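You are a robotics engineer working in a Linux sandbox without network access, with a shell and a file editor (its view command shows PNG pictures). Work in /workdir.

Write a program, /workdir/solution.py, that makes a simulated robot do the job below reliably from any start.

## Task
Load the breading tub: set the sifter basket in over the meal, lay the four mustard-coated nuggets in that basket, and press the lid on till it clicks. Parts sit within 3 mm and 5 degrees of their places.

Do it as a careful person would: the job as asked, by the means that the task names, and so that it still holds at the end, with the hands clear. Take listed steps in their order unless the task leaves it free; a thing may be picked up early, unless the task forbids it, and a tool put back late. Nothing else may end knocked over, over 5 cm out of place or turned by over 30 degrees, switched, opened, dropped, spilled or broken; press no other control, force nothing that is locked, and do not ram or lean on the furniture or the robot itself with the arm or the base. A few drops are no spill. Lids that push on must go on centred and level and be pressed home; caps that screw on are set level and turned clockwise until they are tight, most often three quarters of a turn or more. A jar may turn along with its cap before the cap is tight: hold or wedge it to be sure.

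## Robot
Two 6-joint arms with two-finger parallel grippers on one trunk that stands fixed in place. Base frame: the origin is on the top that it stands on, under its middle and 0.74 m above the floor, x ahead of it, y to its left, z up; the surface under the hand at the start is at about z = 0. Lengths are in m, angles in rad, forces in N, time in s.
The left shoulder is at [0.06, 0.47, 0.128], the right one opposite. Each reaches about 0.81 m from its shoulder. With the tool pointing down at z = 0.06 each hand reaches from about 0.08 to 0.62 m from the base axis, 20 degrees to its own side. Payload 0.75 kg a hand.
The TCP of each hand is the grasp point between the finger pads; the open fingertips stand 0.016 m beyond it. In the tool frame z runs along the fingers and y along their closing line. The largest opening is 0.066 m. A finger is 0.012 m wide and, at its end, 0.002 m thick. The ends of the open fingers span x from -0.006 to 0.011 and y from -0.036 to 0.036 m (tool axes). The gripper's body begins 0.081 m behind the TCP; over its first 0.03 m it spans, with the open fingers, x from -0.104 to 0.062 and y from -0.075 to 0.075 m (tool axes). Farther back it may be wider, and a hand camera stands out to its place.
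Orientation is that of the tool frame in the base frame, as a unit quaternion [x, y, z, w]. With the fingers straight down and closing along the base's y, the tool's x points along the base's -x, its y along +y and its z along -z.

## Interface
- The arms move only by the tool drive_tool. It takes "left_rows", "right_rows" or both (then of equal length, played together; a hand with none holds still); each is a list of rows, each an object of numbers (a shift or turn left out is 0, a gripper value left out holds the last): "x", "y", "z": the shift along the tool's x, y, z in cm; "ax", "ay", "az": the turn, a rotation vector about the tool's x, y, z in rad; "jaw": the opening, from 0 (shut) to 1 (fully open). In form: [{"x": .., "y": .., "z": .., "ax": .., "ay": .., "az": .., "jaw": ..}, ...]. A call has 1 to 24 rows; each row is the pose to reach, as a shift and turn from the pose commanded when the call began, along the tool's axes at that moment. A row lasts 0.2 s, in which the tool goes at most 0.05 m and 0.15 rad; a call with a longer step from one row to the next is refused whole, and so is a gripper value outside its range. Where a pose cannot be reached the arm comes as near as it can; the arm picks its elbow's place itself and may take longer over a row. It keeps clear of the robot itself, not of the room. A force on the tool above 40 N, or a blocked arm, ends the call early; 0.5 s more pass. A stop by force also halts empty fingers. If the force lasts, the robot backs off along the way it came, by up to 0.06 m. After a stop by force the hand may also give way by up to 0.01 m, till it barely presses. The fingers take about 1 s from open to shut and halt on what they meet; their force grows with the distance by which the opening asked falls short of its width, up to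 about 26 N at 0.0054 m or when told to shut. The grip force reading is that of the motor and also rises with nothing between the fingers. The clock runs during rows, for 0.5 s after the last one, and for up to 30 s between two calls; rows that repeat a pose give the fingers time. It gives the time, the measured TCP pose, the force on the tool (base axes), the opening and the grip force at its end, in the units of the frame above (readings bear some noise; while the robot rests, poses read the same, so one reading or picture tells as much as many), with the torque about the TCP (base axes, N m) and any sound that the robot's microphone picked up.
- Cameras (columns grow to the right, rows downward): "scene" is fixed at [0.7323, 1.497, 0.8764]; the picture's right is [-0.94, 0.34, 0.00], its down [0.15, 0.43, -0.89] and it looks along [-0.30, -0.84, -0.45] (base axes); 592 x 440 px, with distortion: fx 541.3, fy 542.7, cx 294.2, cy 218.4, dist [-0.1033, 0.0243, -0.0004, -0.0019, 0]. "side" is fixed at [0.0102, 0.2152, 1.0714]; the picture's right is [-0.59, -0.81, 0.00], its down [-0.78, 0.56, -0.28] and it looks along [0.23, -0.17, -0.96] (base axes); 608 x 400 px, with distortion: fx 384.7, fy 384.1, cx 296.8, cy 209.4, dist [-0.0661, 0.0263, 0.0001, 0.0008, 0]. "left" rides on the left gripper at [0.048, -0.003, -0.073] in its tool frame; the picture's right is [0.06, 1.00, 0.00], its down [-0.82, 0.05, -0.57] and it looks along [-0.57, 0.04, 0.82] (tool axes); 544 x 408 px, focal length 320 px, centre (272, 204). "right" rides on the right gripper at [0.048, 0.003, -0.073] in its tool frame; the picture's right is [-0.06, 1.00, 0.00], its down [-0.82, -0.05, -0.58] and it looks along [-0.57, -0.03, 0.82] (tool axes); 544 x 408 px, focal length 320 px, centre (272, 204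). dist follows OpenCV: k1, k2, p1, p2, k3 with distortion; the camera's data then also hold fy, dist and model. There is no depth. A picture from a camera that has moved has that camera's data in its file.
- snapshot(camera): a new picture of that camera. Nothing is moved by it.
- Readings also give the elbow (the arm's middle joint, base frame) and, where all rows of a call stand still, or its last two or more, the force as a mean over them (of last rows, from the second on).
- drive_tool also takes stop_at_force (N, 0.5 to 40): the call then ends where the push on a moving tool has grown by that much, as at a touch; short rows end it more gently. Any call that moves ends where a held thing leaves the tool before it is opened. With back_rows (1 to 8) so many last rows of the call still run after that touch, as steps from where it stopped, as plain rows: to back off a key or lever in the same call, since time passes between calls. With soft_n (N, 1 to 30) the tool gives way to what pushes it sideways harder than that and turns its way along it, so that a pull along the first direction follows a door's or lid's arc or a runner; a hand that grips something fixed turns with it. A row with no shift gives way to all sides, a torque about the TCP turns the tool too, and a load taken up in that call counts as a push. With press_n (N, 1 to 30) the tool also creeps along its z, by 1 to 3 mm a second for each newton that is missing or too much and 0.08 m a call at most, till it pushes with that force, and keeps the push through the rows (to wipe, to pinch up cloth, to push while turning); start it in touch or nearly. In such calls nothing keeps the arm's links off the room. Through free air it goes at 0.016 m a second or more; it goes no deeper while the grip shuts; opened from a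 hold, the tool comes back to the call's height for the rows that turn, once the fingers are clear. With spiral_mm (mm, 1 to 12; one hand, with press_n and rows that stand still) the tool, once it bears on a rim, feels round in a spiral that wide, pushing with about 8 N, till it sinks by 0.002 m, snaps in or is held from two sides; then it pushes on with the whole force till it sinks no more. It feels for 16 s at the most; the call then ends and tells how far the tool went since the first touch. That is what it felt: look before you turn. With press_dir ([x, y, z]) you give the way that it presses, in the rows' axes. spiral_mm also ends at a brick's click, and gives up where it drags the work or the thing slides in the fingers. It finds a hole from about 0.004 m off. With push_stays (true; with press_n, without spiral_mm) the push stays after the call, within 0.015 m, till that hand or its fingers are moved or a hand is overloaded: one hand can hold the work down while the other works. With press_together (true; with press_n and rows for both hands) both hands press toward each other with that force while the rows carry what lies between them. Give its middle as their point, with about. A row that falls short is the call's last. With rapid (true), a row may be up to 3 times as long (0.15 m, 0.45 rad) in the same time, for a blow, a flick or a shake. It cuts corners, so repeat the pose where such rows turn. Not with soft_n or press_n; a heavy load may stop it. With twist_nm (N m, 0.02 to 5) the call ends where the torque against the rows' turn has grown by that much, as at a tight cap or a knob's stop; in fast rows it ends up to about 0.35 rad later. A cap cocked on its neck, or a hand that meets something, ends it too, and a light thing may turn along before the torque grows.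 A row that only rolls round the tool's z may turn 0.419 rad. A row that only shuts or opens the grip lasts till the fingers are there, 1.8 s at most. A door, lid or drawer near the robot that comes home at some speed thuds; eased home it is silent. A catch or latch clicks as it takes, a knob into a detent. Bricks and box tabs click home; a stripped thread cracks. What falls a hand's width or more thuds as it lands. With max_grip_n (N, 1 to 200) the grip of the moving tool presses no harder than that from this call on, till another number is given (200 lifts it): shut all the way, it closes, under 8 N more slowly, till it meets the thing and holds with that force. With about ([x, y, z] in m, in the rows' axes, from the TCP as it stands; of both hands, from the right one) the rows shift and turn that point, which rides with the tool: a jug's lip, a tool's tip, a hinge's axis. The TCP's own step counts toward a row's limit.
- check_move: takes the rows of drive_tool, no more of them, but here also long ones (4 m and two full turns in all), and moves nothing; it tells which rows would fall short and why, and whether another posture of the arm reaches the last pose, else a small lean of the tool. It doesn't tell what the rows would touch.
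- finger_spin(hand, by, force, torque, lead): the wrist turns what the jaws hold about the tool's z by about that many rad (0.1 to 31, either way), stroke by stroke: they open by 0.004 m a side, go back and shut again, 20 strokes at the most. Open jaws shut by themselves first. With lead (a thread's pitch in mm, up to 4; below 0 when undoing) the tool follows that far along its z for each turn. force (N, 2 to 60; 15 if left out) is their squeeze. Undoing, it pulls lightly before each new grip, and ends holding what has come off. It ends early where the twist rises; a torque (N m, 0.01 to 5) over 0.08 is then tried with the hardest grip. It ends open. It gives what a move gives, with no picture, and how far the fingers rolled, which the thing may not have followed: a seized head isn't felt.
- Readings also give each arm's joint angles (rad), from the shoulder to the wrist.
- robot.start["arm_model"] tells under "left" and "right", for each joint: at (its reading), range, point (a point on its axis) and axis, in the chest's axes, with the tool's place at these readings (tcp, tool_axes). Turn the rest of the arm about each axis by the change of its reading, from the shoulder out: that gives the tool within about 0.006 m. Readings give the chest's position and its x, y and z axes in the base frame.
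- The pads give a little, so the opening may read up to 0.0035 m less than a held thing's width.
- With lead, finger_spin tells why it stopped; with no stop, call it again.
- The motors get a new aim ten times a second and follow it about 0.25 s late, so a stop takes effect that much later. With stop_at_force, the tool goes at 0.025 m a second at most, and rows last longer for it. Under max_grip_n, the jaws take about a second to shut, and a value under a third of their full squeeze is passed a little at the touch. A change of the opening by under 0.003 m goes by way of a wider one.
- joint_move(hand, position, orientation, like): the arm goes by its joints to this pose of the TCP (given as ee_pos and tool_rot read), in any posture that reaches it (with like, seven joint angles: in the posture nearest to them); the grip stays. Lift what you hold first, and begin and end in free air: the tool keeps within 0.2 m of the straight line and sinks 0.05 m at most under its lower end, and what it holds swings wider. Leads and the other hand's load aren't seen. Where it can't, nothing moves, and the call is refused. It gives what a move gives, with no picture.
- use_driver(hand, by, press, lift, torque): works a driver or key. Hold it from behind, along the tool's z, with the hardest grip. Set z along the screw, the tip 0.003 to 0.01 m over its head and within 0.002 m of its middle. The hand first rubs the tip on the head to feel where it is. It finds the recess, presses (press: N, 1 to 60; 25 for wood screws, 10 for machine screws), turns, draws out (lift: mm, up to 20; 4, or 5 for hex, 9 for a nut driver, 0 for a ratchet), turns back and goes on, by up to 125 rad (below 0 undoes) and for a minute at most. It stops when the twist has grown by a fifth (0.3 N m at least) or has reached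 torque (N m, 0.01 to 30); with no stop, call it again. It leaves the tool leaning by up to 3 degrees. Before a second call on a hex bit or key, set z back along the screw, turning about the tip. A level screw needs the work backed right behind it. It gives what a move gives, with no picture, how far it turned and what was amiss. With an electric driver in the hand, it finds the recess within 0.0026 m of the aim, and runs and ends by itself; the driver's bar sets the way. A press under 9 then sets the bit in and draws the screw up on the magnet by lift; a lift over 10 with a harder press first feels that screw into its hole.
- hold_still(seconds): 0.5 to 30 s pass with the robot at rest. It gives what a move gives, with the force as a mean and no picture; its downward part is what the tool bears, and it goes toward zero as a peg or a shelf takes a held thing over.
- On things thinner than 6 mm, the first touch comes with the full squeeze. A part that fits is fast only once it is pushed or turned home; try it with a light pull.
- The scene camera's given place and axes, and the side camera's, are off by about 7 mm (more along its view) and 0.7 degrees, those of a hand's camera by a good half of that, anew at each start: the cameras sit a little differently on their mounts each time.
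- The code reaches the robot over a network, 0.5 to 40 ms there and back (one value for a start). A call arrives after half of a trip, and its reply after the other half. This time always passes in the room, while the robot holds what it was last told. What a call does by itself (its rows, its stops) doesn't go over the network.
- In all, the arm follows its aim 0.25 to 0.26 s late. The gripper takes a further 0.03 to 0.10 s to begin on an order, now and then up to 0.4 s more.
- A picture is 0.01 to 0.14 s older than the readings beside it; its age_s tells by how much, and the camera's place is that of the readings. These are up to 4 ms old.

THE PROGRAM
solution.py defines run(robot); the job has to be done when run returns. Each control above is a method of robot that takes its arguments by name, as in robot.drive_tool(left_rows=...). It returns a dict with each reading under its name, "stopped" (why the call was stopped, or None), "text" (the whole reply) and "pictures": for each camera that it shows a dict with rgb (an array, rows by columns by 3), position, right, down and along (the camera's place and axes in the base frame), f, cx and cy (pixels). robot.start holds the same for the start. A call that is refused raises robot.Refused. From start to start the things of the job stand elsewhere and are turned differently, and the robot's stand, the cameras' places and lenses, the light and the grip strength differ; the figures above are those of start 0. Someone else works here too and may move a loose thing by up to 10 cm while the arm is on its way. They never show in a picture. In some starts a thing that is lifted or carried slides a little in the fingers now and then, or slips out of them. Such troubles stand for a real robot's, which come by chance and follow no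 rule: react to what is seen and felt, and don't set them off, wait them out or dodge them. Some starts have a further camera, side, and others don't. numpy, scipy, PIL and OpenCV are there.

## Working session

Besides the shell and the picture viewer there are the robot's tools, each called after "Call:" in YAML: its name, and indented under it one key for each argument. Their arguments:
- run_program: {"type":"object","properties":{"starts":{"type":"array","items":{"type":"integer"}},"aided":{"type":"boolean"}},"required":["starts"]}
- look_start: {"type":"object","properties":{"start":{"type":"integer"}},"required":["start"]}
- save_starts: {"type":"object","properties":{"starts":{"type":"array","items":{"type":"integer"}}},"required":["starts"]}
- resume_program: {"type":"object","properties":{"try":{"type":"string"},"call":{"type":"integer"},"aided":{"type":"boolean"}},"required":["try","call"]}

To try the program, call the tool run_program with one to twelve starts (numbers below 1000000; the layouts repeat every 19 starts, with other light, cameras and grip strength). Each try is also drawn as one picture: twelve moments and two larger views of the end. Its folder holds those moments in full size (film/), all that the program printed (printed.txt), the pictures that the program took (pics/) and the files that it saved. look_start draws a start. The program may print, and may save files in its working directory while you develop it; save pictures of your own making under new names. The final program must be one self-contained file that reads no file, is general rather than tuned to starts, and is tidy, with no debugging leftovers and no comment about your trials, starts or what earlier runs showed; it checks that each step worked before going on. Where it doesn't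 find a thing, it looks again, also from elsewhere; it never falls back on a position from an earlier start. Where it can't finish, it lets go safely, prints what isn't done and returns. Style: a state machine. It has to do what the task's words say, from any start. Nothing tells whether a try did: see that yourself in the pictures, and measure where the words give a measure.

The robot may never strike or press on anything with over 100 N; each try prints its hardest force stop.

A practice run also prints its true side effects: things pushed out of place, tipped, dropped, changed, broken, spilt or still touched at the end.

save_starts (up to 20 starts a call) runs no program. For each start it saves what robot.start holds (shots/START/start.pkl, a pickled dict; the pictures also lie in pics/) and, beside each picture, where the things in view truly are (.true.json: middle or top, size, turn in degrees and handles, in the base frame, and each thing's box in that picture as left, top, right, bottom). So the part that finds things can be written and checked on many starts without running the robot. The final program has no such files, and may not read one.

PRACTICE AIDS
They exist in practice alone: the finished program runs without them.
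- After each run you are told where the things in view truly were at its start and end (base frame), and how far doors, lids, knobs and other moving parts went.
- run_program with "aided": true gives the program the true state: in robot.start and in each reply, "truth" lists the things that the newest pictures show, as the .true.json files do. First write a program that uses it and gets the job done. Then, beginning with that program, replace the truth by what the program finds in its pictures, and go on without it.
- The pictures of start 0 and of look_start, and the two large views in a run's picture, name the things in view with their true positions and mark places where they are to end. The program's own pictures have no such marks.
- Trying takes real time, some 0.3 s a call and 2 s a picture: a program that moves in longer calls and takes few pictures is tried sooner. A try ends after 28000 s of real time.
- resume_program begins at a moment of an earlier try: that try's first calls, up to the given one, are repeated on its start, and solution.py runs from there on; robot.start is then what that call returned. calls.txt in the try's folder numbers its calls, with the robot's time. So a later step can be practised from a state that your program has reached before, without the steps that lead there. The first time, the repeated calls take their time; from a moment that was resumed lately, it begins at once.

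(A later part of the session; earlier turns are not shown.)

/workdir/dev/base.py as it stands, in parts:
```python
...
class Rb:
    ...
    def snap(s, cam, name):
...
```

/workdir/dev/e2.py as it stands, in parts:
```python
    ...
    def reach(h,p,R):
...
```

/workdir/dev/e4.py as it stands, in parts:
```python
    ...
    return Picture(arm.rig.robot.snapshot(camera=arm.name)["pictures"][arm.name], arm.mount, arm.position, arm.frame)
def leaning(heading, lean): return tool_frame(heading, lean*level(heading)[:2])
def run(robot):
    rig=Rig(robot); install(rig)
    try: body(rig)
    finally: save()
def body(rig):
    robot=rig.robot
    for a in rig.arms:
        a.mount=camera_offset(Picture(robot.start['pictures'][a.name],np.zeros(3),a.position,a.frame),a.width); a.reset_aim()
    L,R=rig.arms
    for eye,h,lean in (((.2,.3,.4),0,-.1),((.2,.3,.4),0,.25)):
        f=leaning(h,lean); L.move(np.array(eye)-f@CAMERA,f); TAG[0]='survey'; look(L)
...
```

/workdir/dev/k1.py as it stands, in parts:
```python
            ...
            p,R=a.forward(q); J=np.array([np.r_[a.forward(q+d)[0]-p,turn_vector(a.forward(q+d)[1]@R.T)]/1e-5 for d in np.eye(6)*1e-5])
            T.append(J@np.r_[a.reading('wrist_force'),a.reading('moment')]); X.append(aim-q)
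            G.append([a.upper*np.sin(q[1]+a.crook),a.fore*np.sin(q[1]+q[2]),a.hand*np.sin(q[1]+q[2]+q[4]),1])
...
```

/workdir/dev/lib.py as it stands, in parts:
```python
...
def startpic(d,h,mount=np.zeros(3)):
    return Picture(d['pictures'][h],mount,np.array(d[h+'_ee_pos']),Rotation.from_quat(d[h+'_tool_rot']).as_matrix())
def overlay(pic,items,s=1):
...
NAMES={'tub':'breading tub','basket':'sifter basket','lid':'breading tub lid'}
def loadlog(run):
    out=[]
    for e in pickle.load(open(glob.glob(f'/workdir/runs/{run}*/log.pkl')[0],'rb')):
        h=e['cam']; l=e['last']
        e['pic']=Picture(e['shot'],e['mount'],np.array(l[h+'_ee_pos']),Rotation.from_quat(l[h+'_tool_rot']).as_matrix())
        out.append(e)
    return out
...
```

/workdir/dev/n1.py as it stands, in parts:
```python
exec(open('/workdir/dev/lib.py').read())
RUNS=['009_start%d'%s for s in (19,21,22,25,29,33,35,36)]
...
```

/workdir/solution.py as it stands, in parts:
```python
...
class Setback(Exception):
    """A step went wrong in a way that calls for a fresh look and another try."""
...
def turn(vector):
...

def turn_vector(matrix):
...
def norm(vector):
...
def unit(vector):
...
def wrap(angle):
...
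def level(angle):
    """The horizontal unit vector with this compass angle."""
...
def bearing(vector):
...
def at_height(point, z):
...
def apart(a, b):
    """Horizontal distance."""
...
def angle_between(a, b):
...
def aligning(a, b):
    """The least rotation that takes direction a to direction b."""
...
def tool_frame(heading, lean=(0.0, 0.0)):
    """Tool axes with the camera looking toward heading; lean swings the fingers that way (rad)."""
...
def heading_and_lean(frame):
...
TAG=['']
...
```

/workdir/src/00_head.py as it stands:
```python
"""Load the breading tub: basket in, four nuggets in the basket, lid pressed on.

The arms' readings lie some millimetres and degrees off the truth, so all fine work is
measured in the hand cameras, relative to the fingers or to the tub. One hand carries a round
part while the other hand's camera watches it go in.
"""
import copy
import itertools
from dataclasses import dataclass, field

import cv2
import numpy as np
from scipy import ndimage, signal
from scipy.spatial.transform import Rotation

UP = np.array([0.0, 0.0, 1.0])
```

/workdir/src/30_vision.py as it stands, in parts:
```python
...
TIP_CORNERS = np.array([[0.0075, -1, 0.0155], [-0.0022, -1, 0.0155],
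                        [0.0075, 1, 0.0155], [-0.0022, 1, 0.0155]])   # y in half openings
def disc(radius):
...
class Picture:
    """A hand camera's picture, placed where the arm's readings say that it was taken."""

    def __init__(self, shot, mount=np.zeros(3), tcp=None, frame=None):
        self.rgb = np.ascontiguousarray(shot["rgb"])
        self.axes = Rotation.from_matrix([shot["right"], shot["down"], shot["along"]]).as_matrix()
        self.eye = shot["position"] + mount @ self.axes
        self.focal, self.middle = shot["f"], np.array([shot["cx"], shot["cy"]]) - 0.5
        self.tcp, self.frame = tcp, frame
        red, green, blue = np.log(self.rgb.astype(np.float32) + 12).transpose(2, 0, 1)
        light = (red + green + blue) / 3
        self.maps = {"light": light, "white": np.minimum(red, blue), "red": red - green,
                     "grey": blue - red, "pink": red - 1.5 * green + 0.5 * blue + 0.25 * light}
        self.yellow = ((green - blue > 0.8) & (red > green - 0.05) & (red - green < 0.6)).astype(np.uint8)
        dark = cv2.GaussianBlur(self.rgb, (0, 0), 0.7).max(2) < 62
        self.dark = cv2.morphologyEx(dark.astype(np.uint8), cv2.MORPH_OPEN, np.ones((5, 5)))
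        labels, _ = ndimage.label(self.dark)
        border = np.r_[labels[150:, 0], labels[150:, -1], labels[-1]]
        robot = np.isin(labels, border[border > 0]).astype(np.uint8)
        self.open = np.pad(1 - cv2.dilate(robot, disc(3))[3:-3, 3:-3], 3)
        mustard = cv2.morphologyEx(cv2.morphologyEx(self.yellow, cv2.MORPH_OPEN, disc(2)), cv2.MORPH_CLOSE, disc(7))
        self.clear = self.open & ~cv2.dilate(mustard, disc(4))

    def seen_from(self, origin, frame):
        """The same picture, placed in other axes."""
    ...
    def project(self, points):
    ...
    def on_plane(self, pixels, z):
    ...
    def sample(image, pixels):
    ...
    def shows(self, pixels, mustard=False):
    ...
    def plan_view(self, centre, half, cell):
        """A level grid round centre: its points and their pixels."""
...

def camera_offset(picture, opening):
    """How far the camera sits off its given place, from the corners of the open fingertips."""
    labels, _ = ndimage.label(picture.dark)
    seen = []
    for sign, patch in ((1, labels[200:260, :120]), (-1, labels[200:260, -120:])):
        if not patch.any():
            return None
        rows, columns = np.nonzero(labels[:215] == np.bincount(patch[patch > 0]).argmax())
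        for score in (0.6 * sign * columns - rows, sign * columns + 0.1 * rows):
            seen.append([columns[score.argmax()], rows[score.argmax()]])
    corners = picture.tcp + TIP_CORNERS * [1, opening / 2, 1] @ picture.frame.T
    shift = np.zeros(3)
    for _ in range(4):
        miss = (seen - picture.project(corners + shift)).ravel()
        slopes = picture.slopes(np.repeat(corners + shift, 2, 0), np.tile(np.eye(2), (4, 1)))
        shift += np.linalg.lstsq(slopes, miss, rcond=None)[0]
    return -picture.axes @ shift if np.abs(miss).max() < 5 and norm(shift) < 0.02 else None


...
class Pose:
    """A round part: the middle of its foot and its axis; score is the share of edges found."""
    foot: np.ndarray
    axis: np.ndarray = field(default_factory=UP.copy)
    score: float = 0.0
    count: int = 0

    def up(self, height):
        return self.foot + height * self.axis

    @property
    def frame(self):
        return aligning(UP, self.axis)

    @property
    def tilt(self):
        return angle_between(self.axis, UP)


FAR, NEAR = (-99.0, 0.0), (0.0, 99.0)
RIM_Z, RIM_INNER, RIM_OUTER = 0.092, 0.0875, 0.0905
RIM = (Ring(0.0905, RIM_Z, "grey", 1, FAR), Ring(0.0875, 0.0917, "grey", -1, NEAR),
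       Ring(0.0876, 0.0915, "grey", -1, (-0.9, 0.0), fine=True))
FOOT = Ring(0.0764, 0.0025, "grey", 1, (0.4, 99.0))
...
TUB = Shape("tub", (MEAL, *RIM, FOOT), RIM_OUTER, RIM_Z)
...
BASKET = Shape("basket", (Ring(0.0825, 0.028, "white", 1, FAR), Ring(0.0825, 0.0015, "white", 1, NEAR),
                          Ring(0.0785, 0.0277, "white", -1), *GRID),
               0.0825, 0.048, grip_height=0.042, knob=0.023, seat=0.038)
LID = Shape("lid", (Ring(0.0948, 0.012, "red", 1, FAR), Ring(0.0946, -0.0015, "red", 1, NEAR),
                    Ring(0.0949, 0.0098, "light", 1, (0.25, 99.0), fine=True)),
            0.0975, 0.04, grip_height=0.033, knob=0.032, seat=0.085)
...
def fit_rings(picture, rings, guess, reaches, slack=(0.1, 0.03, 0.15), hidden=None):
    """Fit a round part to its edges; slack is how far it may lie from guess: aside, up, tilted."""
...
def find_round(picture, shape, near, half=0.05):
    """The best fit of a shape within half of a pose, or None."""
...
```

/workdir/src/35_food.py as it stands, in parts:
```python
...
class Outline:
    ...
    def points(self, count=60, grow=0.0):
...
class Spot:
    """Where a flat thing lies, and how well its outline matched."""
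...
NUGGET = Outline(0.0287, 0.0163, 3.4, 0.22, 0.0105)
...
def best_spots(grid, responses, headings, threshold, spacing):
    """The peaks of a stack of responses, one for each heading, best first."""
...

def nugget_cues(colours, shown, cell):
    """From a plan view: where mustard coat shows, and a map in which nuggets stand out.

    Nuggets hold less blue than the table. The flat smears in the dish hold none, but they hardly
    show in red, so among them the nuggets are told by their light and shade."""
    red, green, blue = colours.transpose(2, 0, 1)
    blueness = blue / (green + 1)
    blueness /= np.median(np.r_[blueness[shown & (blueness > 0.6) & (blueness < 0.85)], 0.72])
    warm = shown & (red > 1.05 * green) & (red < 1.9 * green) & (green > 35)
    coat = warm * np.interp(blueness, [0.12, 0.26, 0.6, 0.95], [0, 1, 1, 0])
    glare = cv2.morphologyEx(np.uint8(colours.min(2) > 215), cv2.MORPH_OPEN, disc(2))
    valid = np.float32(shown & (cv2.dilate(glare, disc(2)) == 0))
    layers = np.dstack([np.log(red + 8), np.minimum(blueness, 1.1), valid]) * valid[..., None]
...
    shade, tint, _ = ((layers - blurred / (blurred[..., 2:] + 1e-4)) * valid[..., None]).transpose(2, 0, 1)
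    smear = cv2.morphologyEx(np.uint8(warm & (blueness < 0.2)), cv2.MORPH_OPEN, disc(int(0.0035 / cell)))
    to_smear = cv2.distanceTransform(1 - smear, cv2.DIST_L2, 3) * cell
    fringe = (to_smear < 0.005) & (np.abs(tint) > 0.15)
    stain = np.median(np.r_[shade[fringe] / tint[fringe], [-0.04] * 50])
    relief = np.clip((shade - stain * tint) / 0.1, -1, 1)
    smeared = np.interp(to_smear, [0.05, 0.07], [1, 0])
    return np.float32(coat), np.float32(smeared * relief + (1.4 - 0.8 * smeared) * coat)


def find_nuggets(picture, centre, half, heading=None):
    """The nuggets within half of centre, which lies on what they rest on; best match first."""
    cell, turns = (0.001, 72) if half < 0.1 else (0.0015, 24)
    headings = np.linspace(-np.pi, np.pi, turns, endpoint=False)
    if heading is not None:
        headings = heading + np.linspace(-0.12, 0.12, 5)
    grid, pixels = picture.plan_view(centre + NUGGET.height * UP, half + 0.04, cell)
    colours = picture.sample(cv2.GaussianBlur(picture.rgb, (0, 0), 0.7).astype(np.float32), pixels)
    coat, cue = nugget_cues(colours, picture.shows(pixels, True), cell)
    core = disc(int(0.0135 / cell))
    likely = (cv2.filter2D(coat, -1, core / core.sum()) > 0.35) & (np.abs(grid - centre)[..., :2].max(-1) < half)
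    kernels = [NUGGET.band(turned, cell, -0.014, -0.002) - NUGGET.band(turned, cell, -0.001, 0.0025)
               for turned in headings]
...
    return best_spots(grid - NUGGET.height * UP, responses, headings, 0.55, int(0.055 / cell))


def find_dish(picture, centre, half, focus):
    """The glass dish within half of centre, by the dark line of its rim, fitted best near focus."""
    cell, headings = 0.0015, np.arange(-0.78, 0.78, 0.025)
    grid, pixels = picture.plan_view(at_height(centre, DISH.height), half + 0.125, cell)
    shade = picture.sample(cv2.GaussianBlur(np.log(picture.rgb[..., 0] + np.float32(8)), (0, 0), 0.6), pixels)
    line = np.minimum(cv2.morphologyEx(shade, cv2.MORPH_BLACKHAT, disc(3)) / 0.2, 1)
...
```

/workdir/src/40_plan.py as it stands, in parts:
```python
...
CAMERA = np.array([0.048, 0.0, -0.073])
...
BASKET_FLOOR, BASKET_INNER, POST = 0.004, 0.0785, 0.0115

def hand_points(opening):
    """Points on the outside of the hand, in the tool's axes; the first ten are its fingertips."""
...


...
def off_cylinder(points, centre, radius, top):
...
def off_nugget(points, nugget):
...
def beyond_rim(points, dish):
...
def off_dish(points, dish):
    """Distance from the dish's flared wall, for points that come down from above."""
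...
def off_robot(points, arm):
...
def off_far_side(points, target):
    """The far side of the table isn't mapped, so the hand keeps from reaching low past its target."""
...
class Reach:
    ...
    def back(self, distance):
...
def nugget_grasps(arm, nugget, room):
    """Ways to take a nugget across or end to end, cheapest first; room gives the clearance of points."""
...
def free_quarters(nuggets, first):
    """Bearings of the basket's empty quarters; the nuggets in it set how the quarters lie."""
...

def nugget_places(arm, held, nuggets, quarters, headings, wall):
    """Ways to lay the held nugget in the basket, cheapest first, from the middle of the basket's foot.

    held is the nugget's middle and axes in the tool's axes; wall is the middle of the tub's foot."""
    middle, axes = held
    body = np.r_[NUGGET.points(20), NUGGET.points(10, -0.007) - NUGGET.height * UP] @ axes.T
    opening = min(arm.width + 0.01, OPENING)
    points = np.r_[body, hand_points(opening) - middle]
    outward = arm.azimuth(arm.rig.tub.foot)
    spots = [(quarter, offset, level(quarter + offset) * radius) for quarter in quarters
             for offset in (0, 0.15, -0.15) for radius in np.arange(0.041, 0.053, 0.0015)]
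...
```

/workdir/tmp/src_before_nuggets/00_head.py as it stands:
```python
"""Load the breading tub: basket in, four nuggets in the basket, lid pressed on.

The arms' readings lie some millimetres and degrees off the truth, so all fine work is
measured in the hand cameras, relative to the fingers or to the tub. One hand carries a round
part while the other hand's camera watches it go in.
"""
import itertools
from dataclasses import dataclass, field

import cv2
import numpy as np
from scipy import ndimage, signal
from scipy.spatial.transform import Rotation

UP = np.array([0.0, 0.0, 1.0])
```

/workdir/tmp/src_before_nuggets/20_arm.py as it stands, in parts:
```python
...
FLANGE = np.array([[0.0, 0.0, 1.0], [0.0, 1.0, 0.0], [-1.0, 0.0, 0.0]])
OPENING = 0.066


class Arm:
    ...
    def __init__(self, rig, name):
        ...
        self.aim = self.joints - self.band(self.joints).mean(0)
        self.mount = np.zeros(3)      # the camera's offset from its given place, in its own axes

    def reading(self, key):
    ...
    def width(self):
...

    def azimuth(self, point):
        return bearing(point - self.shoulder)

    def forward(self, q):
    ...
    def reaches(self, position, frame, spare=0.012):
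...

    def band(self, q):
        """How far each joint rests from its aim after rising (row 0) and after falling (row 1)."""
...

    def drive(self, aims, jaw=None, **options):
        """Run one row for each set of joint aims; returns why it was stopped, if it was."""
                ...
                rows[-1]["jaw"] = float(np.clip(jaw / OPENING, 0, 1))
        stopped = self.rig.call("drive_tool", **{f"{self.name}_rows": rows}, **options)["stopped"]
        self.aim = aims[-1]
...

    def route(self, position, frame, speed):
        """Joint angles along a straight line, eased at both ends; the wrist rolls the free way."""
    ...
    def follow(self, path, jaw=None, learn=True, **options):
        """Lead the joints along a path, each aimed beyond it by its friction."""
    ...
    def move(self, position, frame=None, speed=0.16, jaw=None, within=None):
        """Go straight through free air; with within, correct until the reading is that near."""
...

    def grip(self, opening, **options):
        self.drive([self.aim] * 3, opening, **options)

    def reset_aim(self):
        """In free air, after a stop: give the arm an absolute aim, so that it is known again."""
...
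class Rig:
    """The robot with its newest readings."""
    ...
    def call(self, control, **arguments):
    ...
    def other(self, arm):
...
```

View /workdir/tmp/a.png

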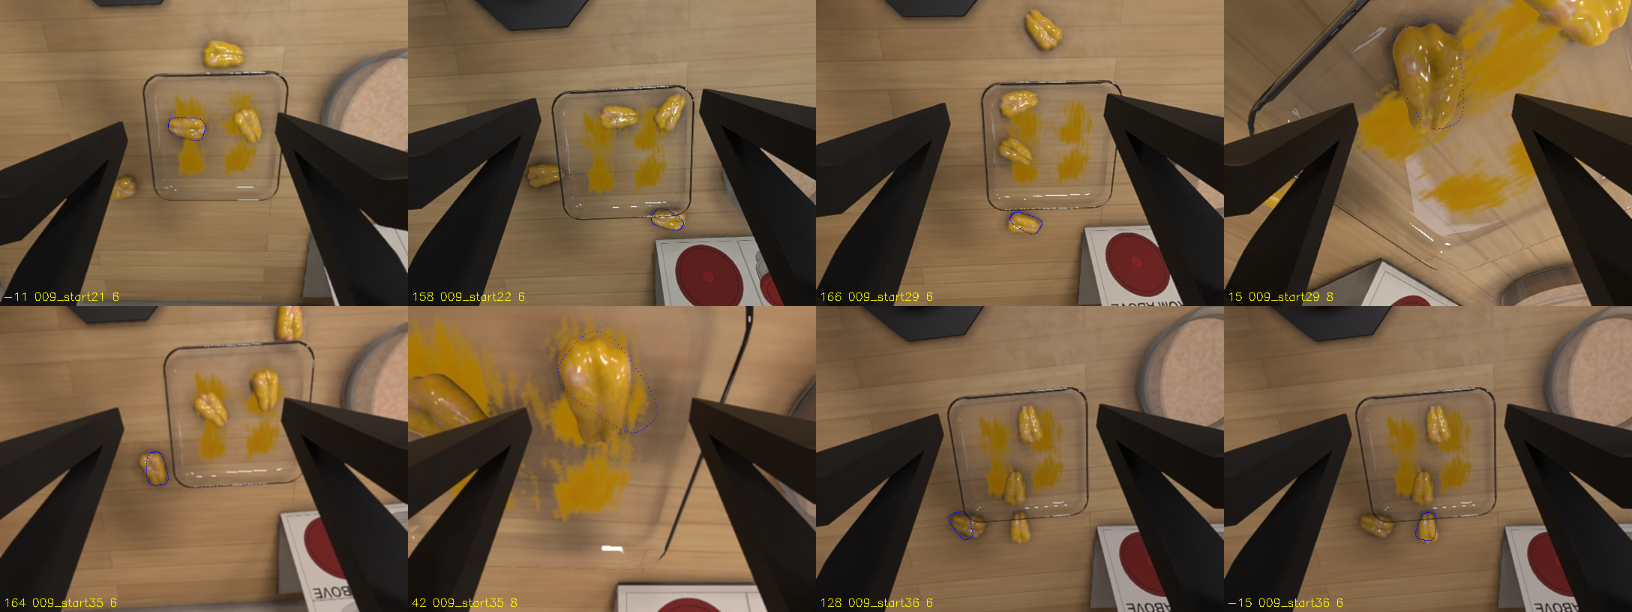

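```bash
cd /workdir && python - <<'E'
s=open('src/35_food.py').read()
a=s.index('def nugget_cues'); b=s.index('def find_dish')
s=s[:a]+'''def nugget_cues(colours, shown, cell):
    """From a plan view: where mustard coat shows, and the light and shade that flat smears lack.

    Nuggets hold less blue than the table. The smears in the dish hold none, but hardly show in red."""
    red, green, blue = colours.transpose(2, 0, 1)
    blueness = blue / (green + 1)
    blueness /= np.median(np.r_[blueness[shown & (blueness > 0.6) & (blueness < 0.85)], 0.72])
    warm = shown & (red > 1.05 * green) & (red < 1.9 * green) & (green > 35)
    coat = warm * np.interp(blueness, [0.12, 0.26, 0.6, 0.95], [0, 1, 1, 0])
    glare = cv2.morphologyEx(np.uint8(colours.min(2) > 215), cv2.MORPH_OPEN, disc(2))
    valid = np.float32(shown & (cv2.dilate(glare, disc(2)) == 0))
    layers = np.dstack([np.log(red + 8), np.minimum(blueness, 1.1), valid]) * valid[..., None]
    blurred = cv2.GaussianBlur(layers, (0, 0), 0.006 / cell)
    shade, tint, _ = ((layers - blurred / (blurred[..., 2:] + 1e-4)) * valid[..., None]).transpose(2, 0, 1)
    fringe = (cv2.dilate(np.uint8(warm & (blueness < 0.15)), disc(int(0.005 / cell))) > 0) & (np.abs(tint) > 0.15)
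    stain = np.median(np.r_[shade[fringe] / tint[fringe], [-0.04] * 50])
    return np.float32(coat), np.float32(np.clip((shade - stain * tint) / 0.1, -1, 1))


def find_nuggets(picture, centre, half, heading=None, smears=True):
    """The nuggets within half of centre, which lies on what they rest on; best match first."""
    cell, turns = (0.001, 72) if half < 0.15 else (0.0015, 24)
    headings = np.linspace(-np.pi, np.pi, turns, endpoint=False)
    if heading is not None:
        headings = heading + np.linspace(-0.12, 0.12, 5)
    grid, pixels = picture.plan_view(centre + NUGGET.height * UP, half + 0.04, cell)
    colours = picture.sample(cv2.GaussianBlur(picture.rgb, (0, 0), 0.7).astype(np.float32), pixels)
    coat, relief = nugget_cues(colours, picture.shows(pixels, True), cell)
    core = disc(int(0.0135 / cell))
    likely = (cv2.filter2D(coat, -1, core / core.sum()) > 0.35) & (np.abs(grid - centre)[..., :2].max(-1) < half)
    cue, edge = (relief + 0.6 * coat, -0.001) if smears else (1.4 * cv2.morphologyEx(coat, cv2.MORPH_CLOSE, disc(2)), 0.001)
    kernels = [NUGGET.band(turned, cell, -0.014, edge - 0.001) - NUGGET.band(turned, cell, edge, edge + 0.0035)
               for turned in headings]
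    responses = np.array([likely * cv2.filter2D(cue, -1, kernel) for kernel in kernels])
    spots = []
    for spot in best_spots(grid - NUGGET.height * UP, responses, headings, 0.55, int(0.04 / cell)):
        if all(apart(spot.foot, other.foot) > 0.028 for other in spots):
            spots.append(spot)
    return spots


'''+s[b:]
open('src/35_food.py','w').write(s)

s=open('src/30_vision.py').read()
s=s.rstrip('\n')+'''


def tub_round(picture, part, seat):
    """The tub's pose from its rim and foot, given a part that sits in it."""
    guess = Pose(part.up(-seat), part.axis)
    tub = fit_rings(picture, (*RIM, FOOT), guess, (6, 4, 2.5, 2, 1.5), (0.01, 0.002, 0.01))
    return tub if tub.score > 0.4 and tub.count > 40 else None
'''
open('src/30_vision.py','w').write(s)

s=open('src/20_arm.py').read()
s=s.replace('''        self.mount = np.zeros(3)      # the camera's offset from its given place, in its own axes
''','''        self.mounts = []              # sightings of the camera's offset from its given place
''')
s=s.replace('''    def azimuth(self, point):''','''    @property
    def mount(self):
        return np.median(self.mounts, 0) if self.mounts else np.zeros(3)

    def look(self):
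        shot = self.rig.robot.snapshot(camera=self.name)["pictures"][self.name]
        if len(self.mounts) < 3 and self.width > OPENING - 0.001:
            offset = camera_offset(Picture(shot), self.position, self.frame, self.width)
            self.mounts += [] if offset is None else [offset]
        return Picture(shot, self.mount)

    def azimuth(self, point):''')
s=s.replace('''    def band(self, q):''','''    def nearest(self, position, frame):
        """The point in reach that is nearest to position, toward the shoulder or away from it."""
        for step in sorted(np.arange(-0.2, 0.2, 0.004), key=abs):
            point = position + step * level(self.azimuth(position))
            if self.reaches(point, frame, 0.006):
                return point
        return position

    def band(self, q):''')
s=s.replace('''    def grip(self, opening, **options):''','''    def lower(self, position, frame):
        """Go down in short steps; returns how far above position the hand met something, or 0."""
        start = self.position
        count = int(np.ceil(norm(position - start) / 0.011))
        for step in range(1, count + 1):
            goal = start + (position - start) * step / count
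            stopped = self.follow(self.route(goal, frame, 0.04), learn=False)
            if stopped:
                raise Setback(f"the {self.name} hand was stopped ({stopped})")
            if self.position[2] > goal[2] + 0.0055:
                return self.position[2] - position[2]
        return 0.0

    def pushing_down(self):
        """The change of the joints' aims that adds about one newton of push, straight down."""
        height = self.forward(self.joints)[0][2]
        return np.array([height - self.forward(self.joints + step)[0][2] for step in np.eye(6) * 1e-4]) / 1e-4 / STIFFNESS

    def allows(self, poses):
        """Whether the robot would follow these poses without meeting itself."""
        reply = self.rig.robot.check_move(**{f"{self.name}_rows": self.rows(poses)})
        return "every row is in reach" in reply["text"]

    def grip(self, opening, **options):''')
a=s.index('    def drive('); b=s.index('        stopped = self.rig.call("drive_tool"')
s=s[:a]+'''    def rows(self, poses):
        start, axes = self.forward(self.aim)
        steps = [[*(axes.T @ (position - start) * 100), *turn_vector(axes.T @ frame)] for position, frame in poses]
        return [dict(zip(("x", "y", "z", "ax", "ay", "az"), map(float, step))) for step in steps]

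    def drive(self, aims, jaw=None, **options):
        """Run one row for each set of joint aims; returns why it was stopped, if it was."""
        rows = self.rows(map(self.forward, aims))
        if jaw is not None:
            rows = [dict(row, jaw=float(np.clip(jaw / OPENING, 0, 1))) for row in rows]
'''+s[b:]
s=s.replace("OPENING = 0.066\n","STIFFNESS = 180 * np.array([1, 1, 1, 0.4, 0.4, 0.4])   # N m / rad\nOPENING = 0.066\n")
open('src/20_arm.py','w').write(s)

s=open('src/30_vision.py').read()
s=s.replace("def __init__(self, shot, mount=np.zeros(3), tcp=None, frame=None):","def __init__(self, shot, mount=np.zeros(3)):").replace("        self.tcp, self.frame = tcp, frame\n","")
s=s.replace("def camera_offset(picture, opening):","def camera_offset(picture, tcp, frame, opening):").replace("corners = picture.tcp + TIP_CORNERS * [1, opening / 2, 1] @ picture.frame.T","corners = tcp + TIP_CORNERS * [1, opening / 2, 1] @ frame.T")
s=s.replace("        self.yellow = (","        yellow = (").replace("cv2.morphologyEx(self.yellow,","cv2.morphologyEx(yellow,")
open('src/30_vision.py','w').write(s)

s=open('src/40_plan.py').read()
s=s.replace("def nugget_places(arm, held, nuggets, quarters, headings, wall):","def nugget_places(held, opening, outward, quarters, headings, nuggets, wall):")
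s=s.replace('''    held is the nugget's middle and axes in the tool's axes; wall is the middle of the tub's foot."""''','''    held is the nugget's middle and axes in the tool's axes, outward the bearing away from the arm's
    shoulder and wall the middle of the tub's foot."""''')
s=s.replace("    opening = min(arm.width + 0.01, OPENING)\n","").replace("    outward = arm.azimuth(arm.rig.tub.foot)\n","")
s=s.replace('''def hand_points(opening):''','''def leaning(heading, lean):
    return tool_frame(heading, lean * level(heading)[:2])


def vantage(target, distance, slant, heading, ahead):
    """The tool's pose that shows target from slant off the vertical, ahead (rad) of the fingers."""
    frame = leaning(heading, slant - ahead)
    return target - distance * (np.sin(slant) * level(heading) - np.cos(slant) * UP) - frame @ CAMERA, frame


def hand_points(opening):''')
open('src/40_plan.py','w').write(s)
s=open('dev/lib.py').read()
s=s.replace('''    return Picture(d['pictures'][h],mount,np.array(d[h+'_ee_pos']),Rotation.from_quat(d[h+'_tool_rot']).as_matrix())''','''    return mkpic(d['pictures'][h],mount,d,h)
def mkpic(shot,mount,l,h):
    p=Picture(shot,mount); p.tcp=np.array(l[h+'_ee_pos']); p.frame=Rotation.from_quat(l[h+'_tool_rot']).as_matrix(); return p''')
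s=s.replace('''Picture(e['shot'],e['mount'],np.array(l[h+'_ee_pos']),Rotation.from_quat(l[h+'_tool_rot']).as_matrix())''','''mkpic(e['shot'],e['mount'],l,h)''')
open('dev/lib.py','w').write(s)
E
cat > src/50_job.py <<'E'


# ---------------------------------------------------------------- the job

NUGGETS = 4
CARRY_Z = 0.16            # a hand this high passes over everything, with its load
DISH_FLOOR = 0.005
LOOKOUTS = [np.array([x, y, 0.0]) for x, y in ((0.3, -0.36), (0.28, -0.08), (0.28, 0.16), (0.32, 0.42),
                                               (0.44, -0.48), (0.44, -0.2), (0.17, -0.25), (0.17, 0.08),
                                               (0.42, 0.1), (0.25, -0.56), (0.3, 0.58))]


class State(Enum):
    GET_READY, ASSESS, TAKE_BASKET, SET_BASKET, TAKE_NUGGET, LAY_NUGGET, TAKE_LID, SET_LID, PRESS_LID, \
        HAND_OVER, RECOVER, GIVE_UP, WITHDRAW, END = range(14)


@dataclass
class Load:
    """What a hand holds: its middle and its level axes in the tool's axes, and the grip's width."""
    arm: Arm
    kind: object
    middle: np.ndarray
    axes: np.ndarray
    width: float

    @property
    def held(self):
        return self.arm.width > 0.4 * self.width and self.arm.width < OPENING - 0.002

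    def level_frame(self, heading):
        """The tool's axes that hold it level with the camera looking toward heading."""
        return turn(UP * (heading - heading_and_lean(self.axes.T)[0])) @ self.axes.T


class Job:
    """The states of the job; each returns the next one or raises Setback."""

    def __init__(self, robot):
        self.rig = Rig(robot)
        self.load = None
        self.tub = self.dish = None
        self.parts = {}           # basket and lid, as last seen
        self.inside = set()       # those of them that are in or on the tub
        self.laid = []            # nuggets in the basket, from the middle of its foot
        self.loose = []           # nuggets elsewhere
        self.missed = []          # grasps that failed
        self.settings = 0         # how often the basket was set down in the tub
        self.clicked = False

    # ------------------------------------------------------------ getting about

    def rise(self, arm):
        if arm.position[2] < CARRY_Z - 0.012:
            for z in (min(arm.position[2] + 0.06, CARRY_Z), CARRY_Z):
                arm.move(arm.nearest(at_height(arm.position, z), arm.frame), speed=0.1)

    def travel(self, arm, position, frame):
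        """Up, across and down."""
        self.rise(arm)
        if position[2] < CARRY_Z - 0.012:
            arm.move(arm.nearest(at_height(position, CARRY_Z), frame), frame)
        arm.move(position, frame)

    def park(self, arm):
        heading = -0.15 * np.sign(arm.shoulder[1])
        loaded = self.load and self.load.arm is arm
        frame = self.load.level_frame(heading) if loaded else tool_frame(heading)
        position = arm.nearest(at_height(arm.shoulder + 0.32 * level(heading), CARRY_Z + 0.02), frame)
        if norm(arm.position - position) > 0.03:
            self.travel(arm, position, frame)

    def free_arms(self, point):
        """The empty hands, the nearer to point first."""
        arms = [arm for arm in self.rig.arms if not (self.load and self.load.arm is arm)]
        return sorted(arms, key=lambda arm: apart(arm.shoulder, point))

    def view(self, arms, target, distance, swing=0.0, ahead=0.33):
        """A picture of target from as steeply above as one of the arms can take it, or None."""
        for slant, arm, aside in itertools.product((0.12, 0.25, 0.4, 0.55, 0.7, 0.85), arms, (1.0, 0.5, 0.0)):
            heading = arm.azimuth(target) + aside * swing
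            position, frame = vantage(target, distance, slant, heading, ahead)
            hand = position + hand_points(OPENING) @ frame.T
            if (position[2] > CARRY_Z - 0.012 and arm.reaches(position, frame, 0.02)
                    and min(off_robot(hand, arm).min(), off_far_side(hand, np.zeros(3)).min()) > 0.01):
                self.park(self.rig.other(arm))
                self.travel(arm, position, frame)
                return arm.look()
        return None

    def search(self, last, distance):
        """Pictures with the point that each is aimed at: of where a thing last was, then of everywhere."""
        if last is not None:
            for swing, farther in ((0.0, 0.0), (0.5, 0.07)):
                picture = self.view(self.free_arms(last), last, distance + farther, swing)
                if picture:
                    yield picture, at_height(last, 0.0), 0.13
        for swing in (0.0, -0.6):
            for target in sorted(LOOKOUTS, key=lambda point: 0 if last is None else apart(point, last)):
                picture = self.view(self.free_arms(target), target, 0.37, swing, 0.36)
                if picture:
                    yield picture, target, 0.27

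    # ------------------------------------------------------------ looking at things

    def read_tub(self, picture, near, half):
        """Find the tub in a picture and note what is in it; returns whether it was found."""
        for shape in sorted((TUB, BASKET, LID), key=lambda shape: shape not in (self.inside or {TUB})):
            pose = find_round(picture, shape, Pose(near + shape.seat * UP), half)
            if pose and shape is TUB:
                self.tub, self.inside, self.laid = pose, set(), []
                return True
            if pose and pose.foot[2] > 0.6 * shape.seat:
                tub = tub_round(picture, pose, shape.seat) if shape is BASKET else None
                self.tub = tub or Pose(at_height(pose.up(-shape.seat), 0.0))
                self.parts[shape] = pose
                self.inside = {BASKET} if shape is BASKET else self.inside | {LID}
                if shape is BASKET:
                    self.laid = self.nuggets_in(picture, pose)
                return True
        return False

    @staticmethod
    def nuggets_in(picture, basket):
        nuggets = find_nuggets(picture.seen_from(basket.foot, basket.frame), BASKET_FLOOR * UP, 0.07, smears=False)
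        return [nugget for nugget in nuggets if norm(nugget.foot[:2]) < 0.072]

    def nuggets_outside(self, picture, centre, half):
        """The nuggets in a picture that are on the table or in the dish."""
        nuggets = find_nuggets(picture, at_height(centre, DISH_FLOOR / 2), half)
        sights = [picture.on_plane(picture.project(nugget.foot + NUGGET.height * UP), 0.052) for nugget in nuggets]
        return [nugget for nugget, sight in zip(nuggets, sights)
                if apart(sight, self.tub.foot) > 0.085 and nugget.foot[0] < 0.62]

    def basket_offset(self):
        """The basket's foot from its seat in the tub, and its tilt."""
        basket = self.parts[BASKET]
        return (basket.foot - self.tub.up(BASKET.seat)) @ self.tub.frame, angle_between(basket.axis, self.tub.axis)

    def room(self, arm, target, nuggets=(), dish=None):
        """A function that gives the clearance of points from the things on the table."""
        cylinders = [(self.tub.foot, RIM_OUTER + 0.006, RIM_Z + 0.004)] if apart(self.tub.foot, target) > 0.05 else []
        cylinders += [(pose.foot, shape.radius + 0.006, shape.height) for shape, pose in self.parts.items()
                      if shape not in self.inside and apart(pose.foot, target) > 0.05]

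        def clearance(points):
            return np.min([off_robot(points, arm) + 0.004, off_far_side(points, target) + 0.004,
                           *(off_cylinder(points, *cylinder) for cylinder in cylinders),
                           *(off_nugget(points, nugget) for nugget in nuggets),
                           *([off_dish(points, dish)] if dish else [])], axis=0)
        return clearance

    # ------------------------------------------------------------ states: deciding

    def get_ready(self):
        for arm in self.rig.arms:
            arm.reset_aim()
            arm.look()
            self.park(arm)
        return State.ASSESS

    def assess(self):
        """Look into the tub and choose the next step from what is in it."""
        last = at_height(self.tub.foot, 0.05) if self.tub else None
        pictures = self.search(last, 0.25) if self.tub else self.search(LOOKOUTS[1], 0.37)
        if not any(self.read_tub(picture, near, half) for picture, near, half in pictures):
            raise Setback("the tub isn't to be seen")
        if last is None or apart(last, self.tub.foot) > 0.04:
            return State.ASSESS
        if LID in self.inside:
            return State.WITHDRAW if self.clicked else State.TAKE_LID
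        self.clicked = False
        if BASKET not in self.inside:
            return State.TAKE_BASKET
        offset, tilt = self.basket_offset()
        askew = norm(offset[:2]) > (0.002 if self.settings < 4 else 0.0028) and len(self.laid) in (0, NUGGETS)
        if askew or tilt > 0.08 or offset[2] > 0.008:
            return State.TAKE_BASKET
        return State.TAKE_NUGGET if len(self.laid) < NUGGETS else State.TAKE_LID

    # ------------------------------------------------------------ states: basket and lid

    def lean_at_tub(self, arm, shape):
        """The least lean with which this arm can bring the part into the tub, or None."""
        outward = arm.azimuth(self.tub.foot)
        for spare, lean in itertools.product((0.05, 0.03, 0.016), np.arange(0.2, 0.66, 0.05)):
            if all(arm.reaches(at_height(self.tub.foot, z + shape.grip_height), leaning(outward, lean), spare)
                   for z in (shape.seat, 0.11)):
                return lean
        return None

    def knob_grasp(self, arm, shape, knob, lean):
        """Tool axes with this lean for taking a knob, or None."""
        room = self.room(arm, knob)
        for swing in sorted(np.arange(-2.4, 2.5, 0.4) * np.sign(arm.shoulder[1]) - 0.01, key=abs):
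            frame = leaning(arm.azimuth(knob) + swing, lean)
            if (arm.reaches(knob, frame, 0.02) and arm.reaches(knob - 0.14 * frame[:, 2], frame, 0.02)
                    and room(knob + hand_points(OPENING) @ frame.T).min() > 0.008):
                return frame
        return None

    def take_round(self, shape):
        if shape not in self.inside:
            last = self.parts[shape].foot if shape in self.parts else LOOKOUTS[2 if shape is BASKET else 3]
            self.parts.pop(shape, None)
            for picture, near, half in self.search(last, 0.34):
                pose = find_round(picture, shape, Pose(near), half + 0.08)
                if pose:
                    self.parts[shape] = pose
                    break
            else:
                raise Setback(f"the {shape.name} isn't to be seen")
        pose = self.parts[shape]
        knob = pose.up(shape.grip_height)
        ways = [(arm, self.lean_at_tub(arm, shape)) for arm in self.free_arms(knob)]
        ways = [way for way in ways if way[1]] + [(arm, lean) for arm, _ in ways for lean in (0.2, 0.5, -0.2)]
        for arm, lean in ways:
            frame = self.knob_grasp(arm, shape, knob, lean)
            if frame is not None:
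                break
        else:
            raise Setback(f"neither hand can reach the {shape.name}")
        self.park(self.rig.other(arm))
        self.travel(arm, knob - 0.14 * frame[:, 2], frame)
        sightings = []
        for distance in (0.07, 0.035):
            pose = find_round(arm.look(), shape, pose, 0.1)
            if pose is None or apart(pose.up(shape.grip_height), knob) > 0.04:
                raise Setback(f"the {shape.name} isn't where it was")
            self.parts[shape], knob = pose, pose.up(shape.grip_height)
            sightings.append(knob)
            arm.move(knob - distance * frame[:, 2], frame, speed=0.1)
        knob = knob + np.clip(sightings[1] - sightings[0], -0.008, 0.008)
        arm.move(knob - 0.025 * frame[:, 2], frame, speed=0.06, jaw=shape.knob + 0.028, within=0.0025)
        if arm.lower(knob, frame) > 0.008:
            raise Setback(f"the fingers met the {shape.name}'s knob")
        arm.grip(0, max_grip_n=200)
        if abs(arm.width - shape.knob) > 0.004:
            raise Setback(f"the fingers missed the {shape.name}'s knob")
        self.load = Load(arm, shape, -shape.grip_height * frame.T @ pose.axis, frame.T @ pose.frame, arm.width)
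        if shape not in self.inside:
            del self.parts[shape]

    def take_basket(self):
        self.take_round(BASKET)
        return State.SET_BASKET

    def take_lid(self):
        self.take_round(LID)
        return State.SET_LID

    def post_watcher(self, watcher, holder_hand):
        """Put the free hand where its camera sees the tub from the side, clear of the other hand."""
        target = at_height(self.tub.foot, RIM_Z)
        for distance, swing in itertools.product((0.3, 0.34, 0.38, 0.43), (0.0, 0.2, -0.2, 0.4, -0.4, 0.6, -0.6)):
            position, frame = vantage(target, distance, 0.87, watcher.azimuth(target) + swing, 0.45)
            hand = position + hand_points(OPENING) @ frame.T
            if (watcher.reaches(position, frame, 0.015) and off_robot(hand, watcher).min() > 0.02
                    and np.linalg.norm(hand[:, None] - holder_hand, axis=-1).min() > 0.07):
                return self.travel(watcher, position, frame)
        raise Setback("the free hand finds no place to watch from")

    def bring_to_tub(self, steps):
        """Lead the held part down through steps of (height of its foot, error allowed) in the other
        hand's view. Returns the part's last offset from its seat, or None if the tub is out of reach."""
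        holder, shape = self.load.arm, self.load.kind
        watcher, in_tub = self.rig.other(holder), shape in self.inside
        frame = holder.frame if in_tub else self.load.level_frame(holder.azimuth(self.tub.foot))
        if not in_tub:
            if not holder.reaches(at_height(self.tub.foot, 0.105 + shape.grip_height), frame, 0.006):
                return None
            self.park(holder)
        self.post_watcher(watcher, at_height(self.tub.foot, 0.13) + hand_points(0.03) @ frame.T)
        picture, last = watcher.look(), self.tub
        if in_tub:
            part = find_round(picture, shape, self.parts[shape], 0.05)
            self.tub = (part and tub_round(picture, part, shape.seat)) or self.tub
        elif not self.read_tub(picture, at_height(last.foot, 0.0), 0.13):
            self.assess()
        if not in_tub and apart(last.foot, self.tub.foot) > 0.035:
            return self.bring_to_tub(steps)
        base = fit_rings(picture, [FOOT], self.tub, (2.5, 2, 1.5), (0.01, 1e-4, 1e-4))
        if in_tub:
            steps = steps[-4:]
        else:
            self.travel(holder, holder.nearest(at_height(self.tub.foot, CARRY_Z + 0.005), frame), frame)
        return self.servo(steps, watcher, base)

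    def servo(self, steps, watcher, base):
        holder, shape, tub = self.load.arm, self.load.kind, self.tub
        steps, error, tries = list(steps), np.zeros(3), 0
        while tries < 24:
            tries += 1
            picture = watcher.look()
            foot = fit_rings(picture, [FOOT], base, (4, 2.5, 2, 1.5), (0.01, 1e-4, 1e-4))
            if foot.count < 0.5 * base.count:
                raise Setback("the tub has moved")
            seat = tub.up(shape.seat) + foot.foot - base.foot
            expected = holder.position + holder.frame @ self.load.middle
            part = find_round(picture, shape, Pose(expected + error, tub.axis), 0.05)
            if part is None:
                raise Setback(f"the held {shape.name} isn't to be seen")
            error = part.foot - expected
            offset, tilt = (part.foot - seat) @ tub.frame, angle_between(part.axis, tub.axis)
            self.load.axes = holder.frame.T @ aligning(UP, part.axis @ tub.frame)
            height, allowed = steps[0]
            if norm(offset[:2]) < allowed + tries * 3e-5 and tilt < 0.02 and offset[2] + shape.seat < height + 0.003:
                steps.pop(0)
                if not steps:
                    return offset
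                height = steps[0][0]
            levelling = aligning(part.axis @ tub.frame, UP)
            shift = (seat - part.up(shape.grip_height)) @ tub.frame + (height - shape.seat + shape.grip_height) * UP
            frame = levelling @ holder.frame
            stopped = holder.follow(holder.route(holder.nearest(holder.position + shift, frame), frame, 0.05),
                                    learn=height > shape.seat + 0.002)
            if stopped:
                raise Setback(f"the {holder.name} hand was stopped ({stopped})")
        raise Setback(f"the {shape.name} won't line up with the tub")

    def let_go(self, opening):
        """Open a little, leave upward, then open wide."""
        arm, self.load = self.load.arm, None
        arm.grip(opening)
        self.rise(arm)
        arm.grip(OPENING)

    def set_basket(self):
        steps = [(0.106, 0.0025), (0.07, 0.003), (0.054, 0.002), (0.046, 0.0012), (0.041, 0.0009), (0.0385, 0.001)]
        if self.bring_to_tub(steps) is None:
            return State.HAND_OVER
        self.settings += 1
        self.inside.add(BASKET)
        self.let_go(BASKET.knob + 0.016)
        return State.ASSESS

    def set_lid(self):
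        if self.bring_to_tub([(0.108, 0.002), (0.101, 0.0012), (0.096, 0.0011), (0.084, 0.0025)]) is None:
            return State.HAND_OVER
        self.inside.add(LID)
        self.parts[LID] = Pose(self.tub.up(LID.seat), self.tub.axis)
        return State.PRESS_LID

    def press_lid(self):
        """Push straight down, a little harder each time, till the lid clicks."""
        arm = self.load.arm
        resting, newton, idle = arm.aim, arm.pushing_down(), arm.reading("wrist_force")[2]
        for push in np.arange(3, 46, 3):
            stopped = arm.drive([arm.aim + newton * 1.5, resting + newton * push, resting + newton * push])
            self.clicked = bool(re.search("snap|click", str(self.rig.reply.get("heard"))))
            if self.clicked or stopped or abs(arm.reading("wrist_force")[2] - idle) > 33:
                break
        if not stopped:
            arm.drive(list(np.linspace(arm.aim, resting, 7)[1:]))
        if not self.clicked:
            raise Setback("the lid didn't click")
        self.let_go(OPENING)
        return State.ASSESS

    # ------------------------------------------------------------ states: nuggets

    def next_nugget(self):
        """Look at a loose nugget from close above; returns it with its neighbours and the dish."""
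        pictures = self.search(None, 0.37)
        while True:
            while not self.loose:
                picture, near, half = next(pictures, (None, None, None))
                if picture is None:
                    raise Setback("no loose nugget is to be seen")
                self.loose = self.nuggets_outside(picture, near, half)
                self.dish = find_dish(picture, near, half - 0.1, np.ones(3)) or self.dish
            last = self.loose.pop(0).foot
            picture = self.view(self.free_arms(last), at_height(last, 0.0), 0.26, 0.5 * (len(self.missed) % 3 - 1) * bool(self.missed))
            nuggets = self.nuggets_outside(picture, last, 0.13) if picture else []
            if nuggets:
                nugget, *others = sorted(nuggets, key=lambda other: apart(other.foot, last))
                dish = find_dish(picture, nugget.foot, 0.16, nugget.foot)
                for spot in nuggets:
                    spot.foot[2] = DISH_FLOOR if dish and beyond_rim(spot.foot, dish) < 0 else 0.0
                self.loose = [other for other in self.loose if apart(other.foot, nugget.foot) > 0.04]
                return nugget, others, dish

    def choose_grasp(self, nugget, others, dish):
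        """The cheapest grasp that an arm can make, by preference an arm that also reaches the tub."""
        choices = []
        for arm in self.rig.arms:
            if apart(arm.shoulder, nugget.foot) > 0.7:
                continue
            extra = max(apart(arm.shoulder, self.tub.foot) - 0.57, 0) * 400
            ways = nugget_grasps(arm, nugget, self.room(arm, nugget.foot, others, dish))
            for way in ways:
                way.cost += extra + sum(6 for failed in self.missed if apart(failed.position, way.position) < 0.03
                                        and norm(turn_vector(failed.frame.T @ way.frame)) < 0.5)
            ways = (way for way in sorted(ways, key=lambda way: way.cost) if way.clearance > -0.008
                    and arm.reaches(way.position, way.frame, 0.02) and arm.reaches(way.back(0.12), way.frame, 0.02))
            choices += [(arm, way) for way in itertools.islice(ways, 60)]
        for arm, way in sorted(choices, key=lambda choice: choice[1].cost):
            if apart(arm.shoulder, way.position) > 0.22 or arm.allows([(way.back(0.12), way.frame), (way.back(-0.004), way.frame)]):
                return arm, way
        raise Setback("no hand finds room round a nugget")

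    def take_nugget(self):
        nugget, others, dish = self.next_nugget()
        arm, grasp = self.choose_grasp(nugget, others, dish)
        self.park(self.rig.other(arm))
        self.travel(arm, grasp.back(0.12), grasp.frame)
        seen, sightings = nugget, []
        for distance, opening in ((0.048, None), (0.028, grasp.opening)):
            found = find_nuggets(arm.look(), seen.foot, 0.014 if sightings else 0.03,
                                 seen.heading if sightings else None, smears=nugget.foot[2] > 0)
            turned = wrap(2 * (found[0].heading - nugget.heading)) / 2 if found else np.inf
            if abs(turned) > 0.3:
                self.loose.insert(0, nugget)
                raise Setback("the nugget isn't where it was")
            seen = found[0]
            sightings.append(seen.foot)
            aim = seen.foot + (np.clip(0.65 * (sightings[-1] - sightings[0]), -0.005, 0.005))
            position, frame = aim + turn(UP * turned) @ (grasp.position - nugget.foot), turn(UP * turned) @ grasp.frame
            arm.move(position - distance * frame[:, 2], frame, speed=0.08, jaw=opening, within=0.0012 if opening else None)
        self.missed.append(grasp)
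        self.loose.append(nugget)
        if arm.lower(position, frame) > 0.009:
            raise Setback("the fingers met something on their way round the nugget")
        arm.grip(0, max_grip_n=12)
        if not 0.017 < arm.width < 0.063:
            raise Setback("the fingers missed the nugget")
        self.missed.pop()
        self.loose.pop()
        side_on = heading_and_lean(frame)[0] + np.round(wrap(seen.heading - heading_and_lean(frame)[0]) / (np.pi / 2)) * np.pi / 2
        middle = frame.T @ (aim + NUGGET.height * UP - arm.position) * [1, 0, 1]
        self.load = Load(arm, NUGGET, middle, frame.T @ turn(UP * side_on), arm.width)
        if dish and not nugget.foot[2]:
            under = 0.005 - beyond_rim(nugget.foot + NUGGET.points(20) @ turn(UP * nugget.heading).T, dish).min()
            away = [beyond_rim(nugget.foot + step, dish) - beyond_rim(nugget.foot, dish) for step in np.eye(3) * 1e-3]
            if under > 0:
                arm.move(arm.nearest(arm.position + under * unit(away) + 0.002 * UP, frame), frame, speed=0.04)
        self.rise(arm)
        return State.LAY_NUGGET

    def check_held_nugget(self, picture):
        """Note where the nugget lies between the fingers."""
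        load, arm = self.load, self.load.arm
        if not load.held:
            raise Setback("the nugget has slipped out")
        own = picture.seen_from(arm.position + arm.frame @ load.middle, arm.frame @ load.axes)
        found = find_nuggets(own, -NUGGET.height * UP, 0.02, smears=False)
        if found:
            load.middle = load.middle + load.axes @ at_height(found[0].foot, 0.0)
            load.axes = load.axes @ turn(UP * found[0].heading)

    def choose_place(self, quarters, headings):
        arm, basket = self.load.arm, self.parts[BASKET]
        ways = nugget_places((self.load.middle, self.load.axes), min(arm.width + 0.011, OPENING), arm.azimuth(basket.foot),
                             quarters, headings, self.laid, (self.tub.foot - basket.foot) @ basket.frame)
        foot = at_height(basket.foot, BASKET.seat)
        for way in ways:
            if way.cost < 60 and all(arm.reaches(foot + way.position + rise * UP, way.frame, 0.018) for rise in (0, 0.07)):
                return way
        return None

    def lay_nugget(self):
        arm = self.load.arm
        self.check_held_nugget(arm.look())
        quarters = free_quarters(self.laid, arm.azimuth(self.tub.foot) + np.pi / 4)
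        place = self.choose_place(quarters, np.arange(24) * np.pi / 12)
        if place is None:
            return State.HAND_OVER
        self.park(self.rig.other(arm))
        above = at_height(self.parts[BASKET].foot, BASKET.seat) + place.position + 0.09 * UP
        self.travel(arm, arm.nearest(above, place.frame), place.frame)
        for rise in (0.055, 0.05, 0.0):
            picture, last = arm.look(), self.parts[BASKET]
            self.check_held_nugget(picture)
            basket = find_round(picture, BASKET, last, 0.05)
            if basket is None or apart(basket.foot, last.foot) > 0.035:
                self.park(arm)
                self.assess()
                raise Setback("the basket isn't where it was")
            self.parts[BASKET], self.tub = basket, Pose(basket.up(-BASKET.seat), basket.axis)
            middle = place.position + place.frame @ self.load.middle
            heading = bearing(place.frame @ self.load.axes[:, 0])
            place = self.choose_place([quarters[np.abs(wrap(quarters - bearing(middle))).argmin()]], [heading]) or place
            position = arm.position + place.position - (arm.position - basket.foot) @ basket.frame
            frame = basket.frame @ place.frame
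            if rise:
                arm.move(arm.nearest(position + rise * UP, frame), frame, speed=0.08)
        if arm.lower(position, frame) > 0.026:
            raise Setback("the nugget met something on its way into the basket")
        self.let_go(place.opening)
        return State.ASSESS

    # ------------------------------------------------------------ states: when things go otherwise

    def put_down(self):
        """Set the load on a free patch of the table, in reach of both hands if there is one."""
        arm, kind = self.load.arm, self.load.kind
        radius = 0.06 if kind is NUGGET else kind.radius
        room, spots = self.room(arm, np.zeros(3), self.loose, self.dish), []
        for x, y in itertools.product(np.arange(0.12, 0.46, 0.02), np.arange(-0.5, 0.5, 0.02)):
            spot = np.array([x, y, 0.0])
            frame = self.load.level_frame(arm.azimuth(spot))
            position = spot + (NUGGET.height if kind is NUGGET else 0.0) * UP - frame @ self.load.middle
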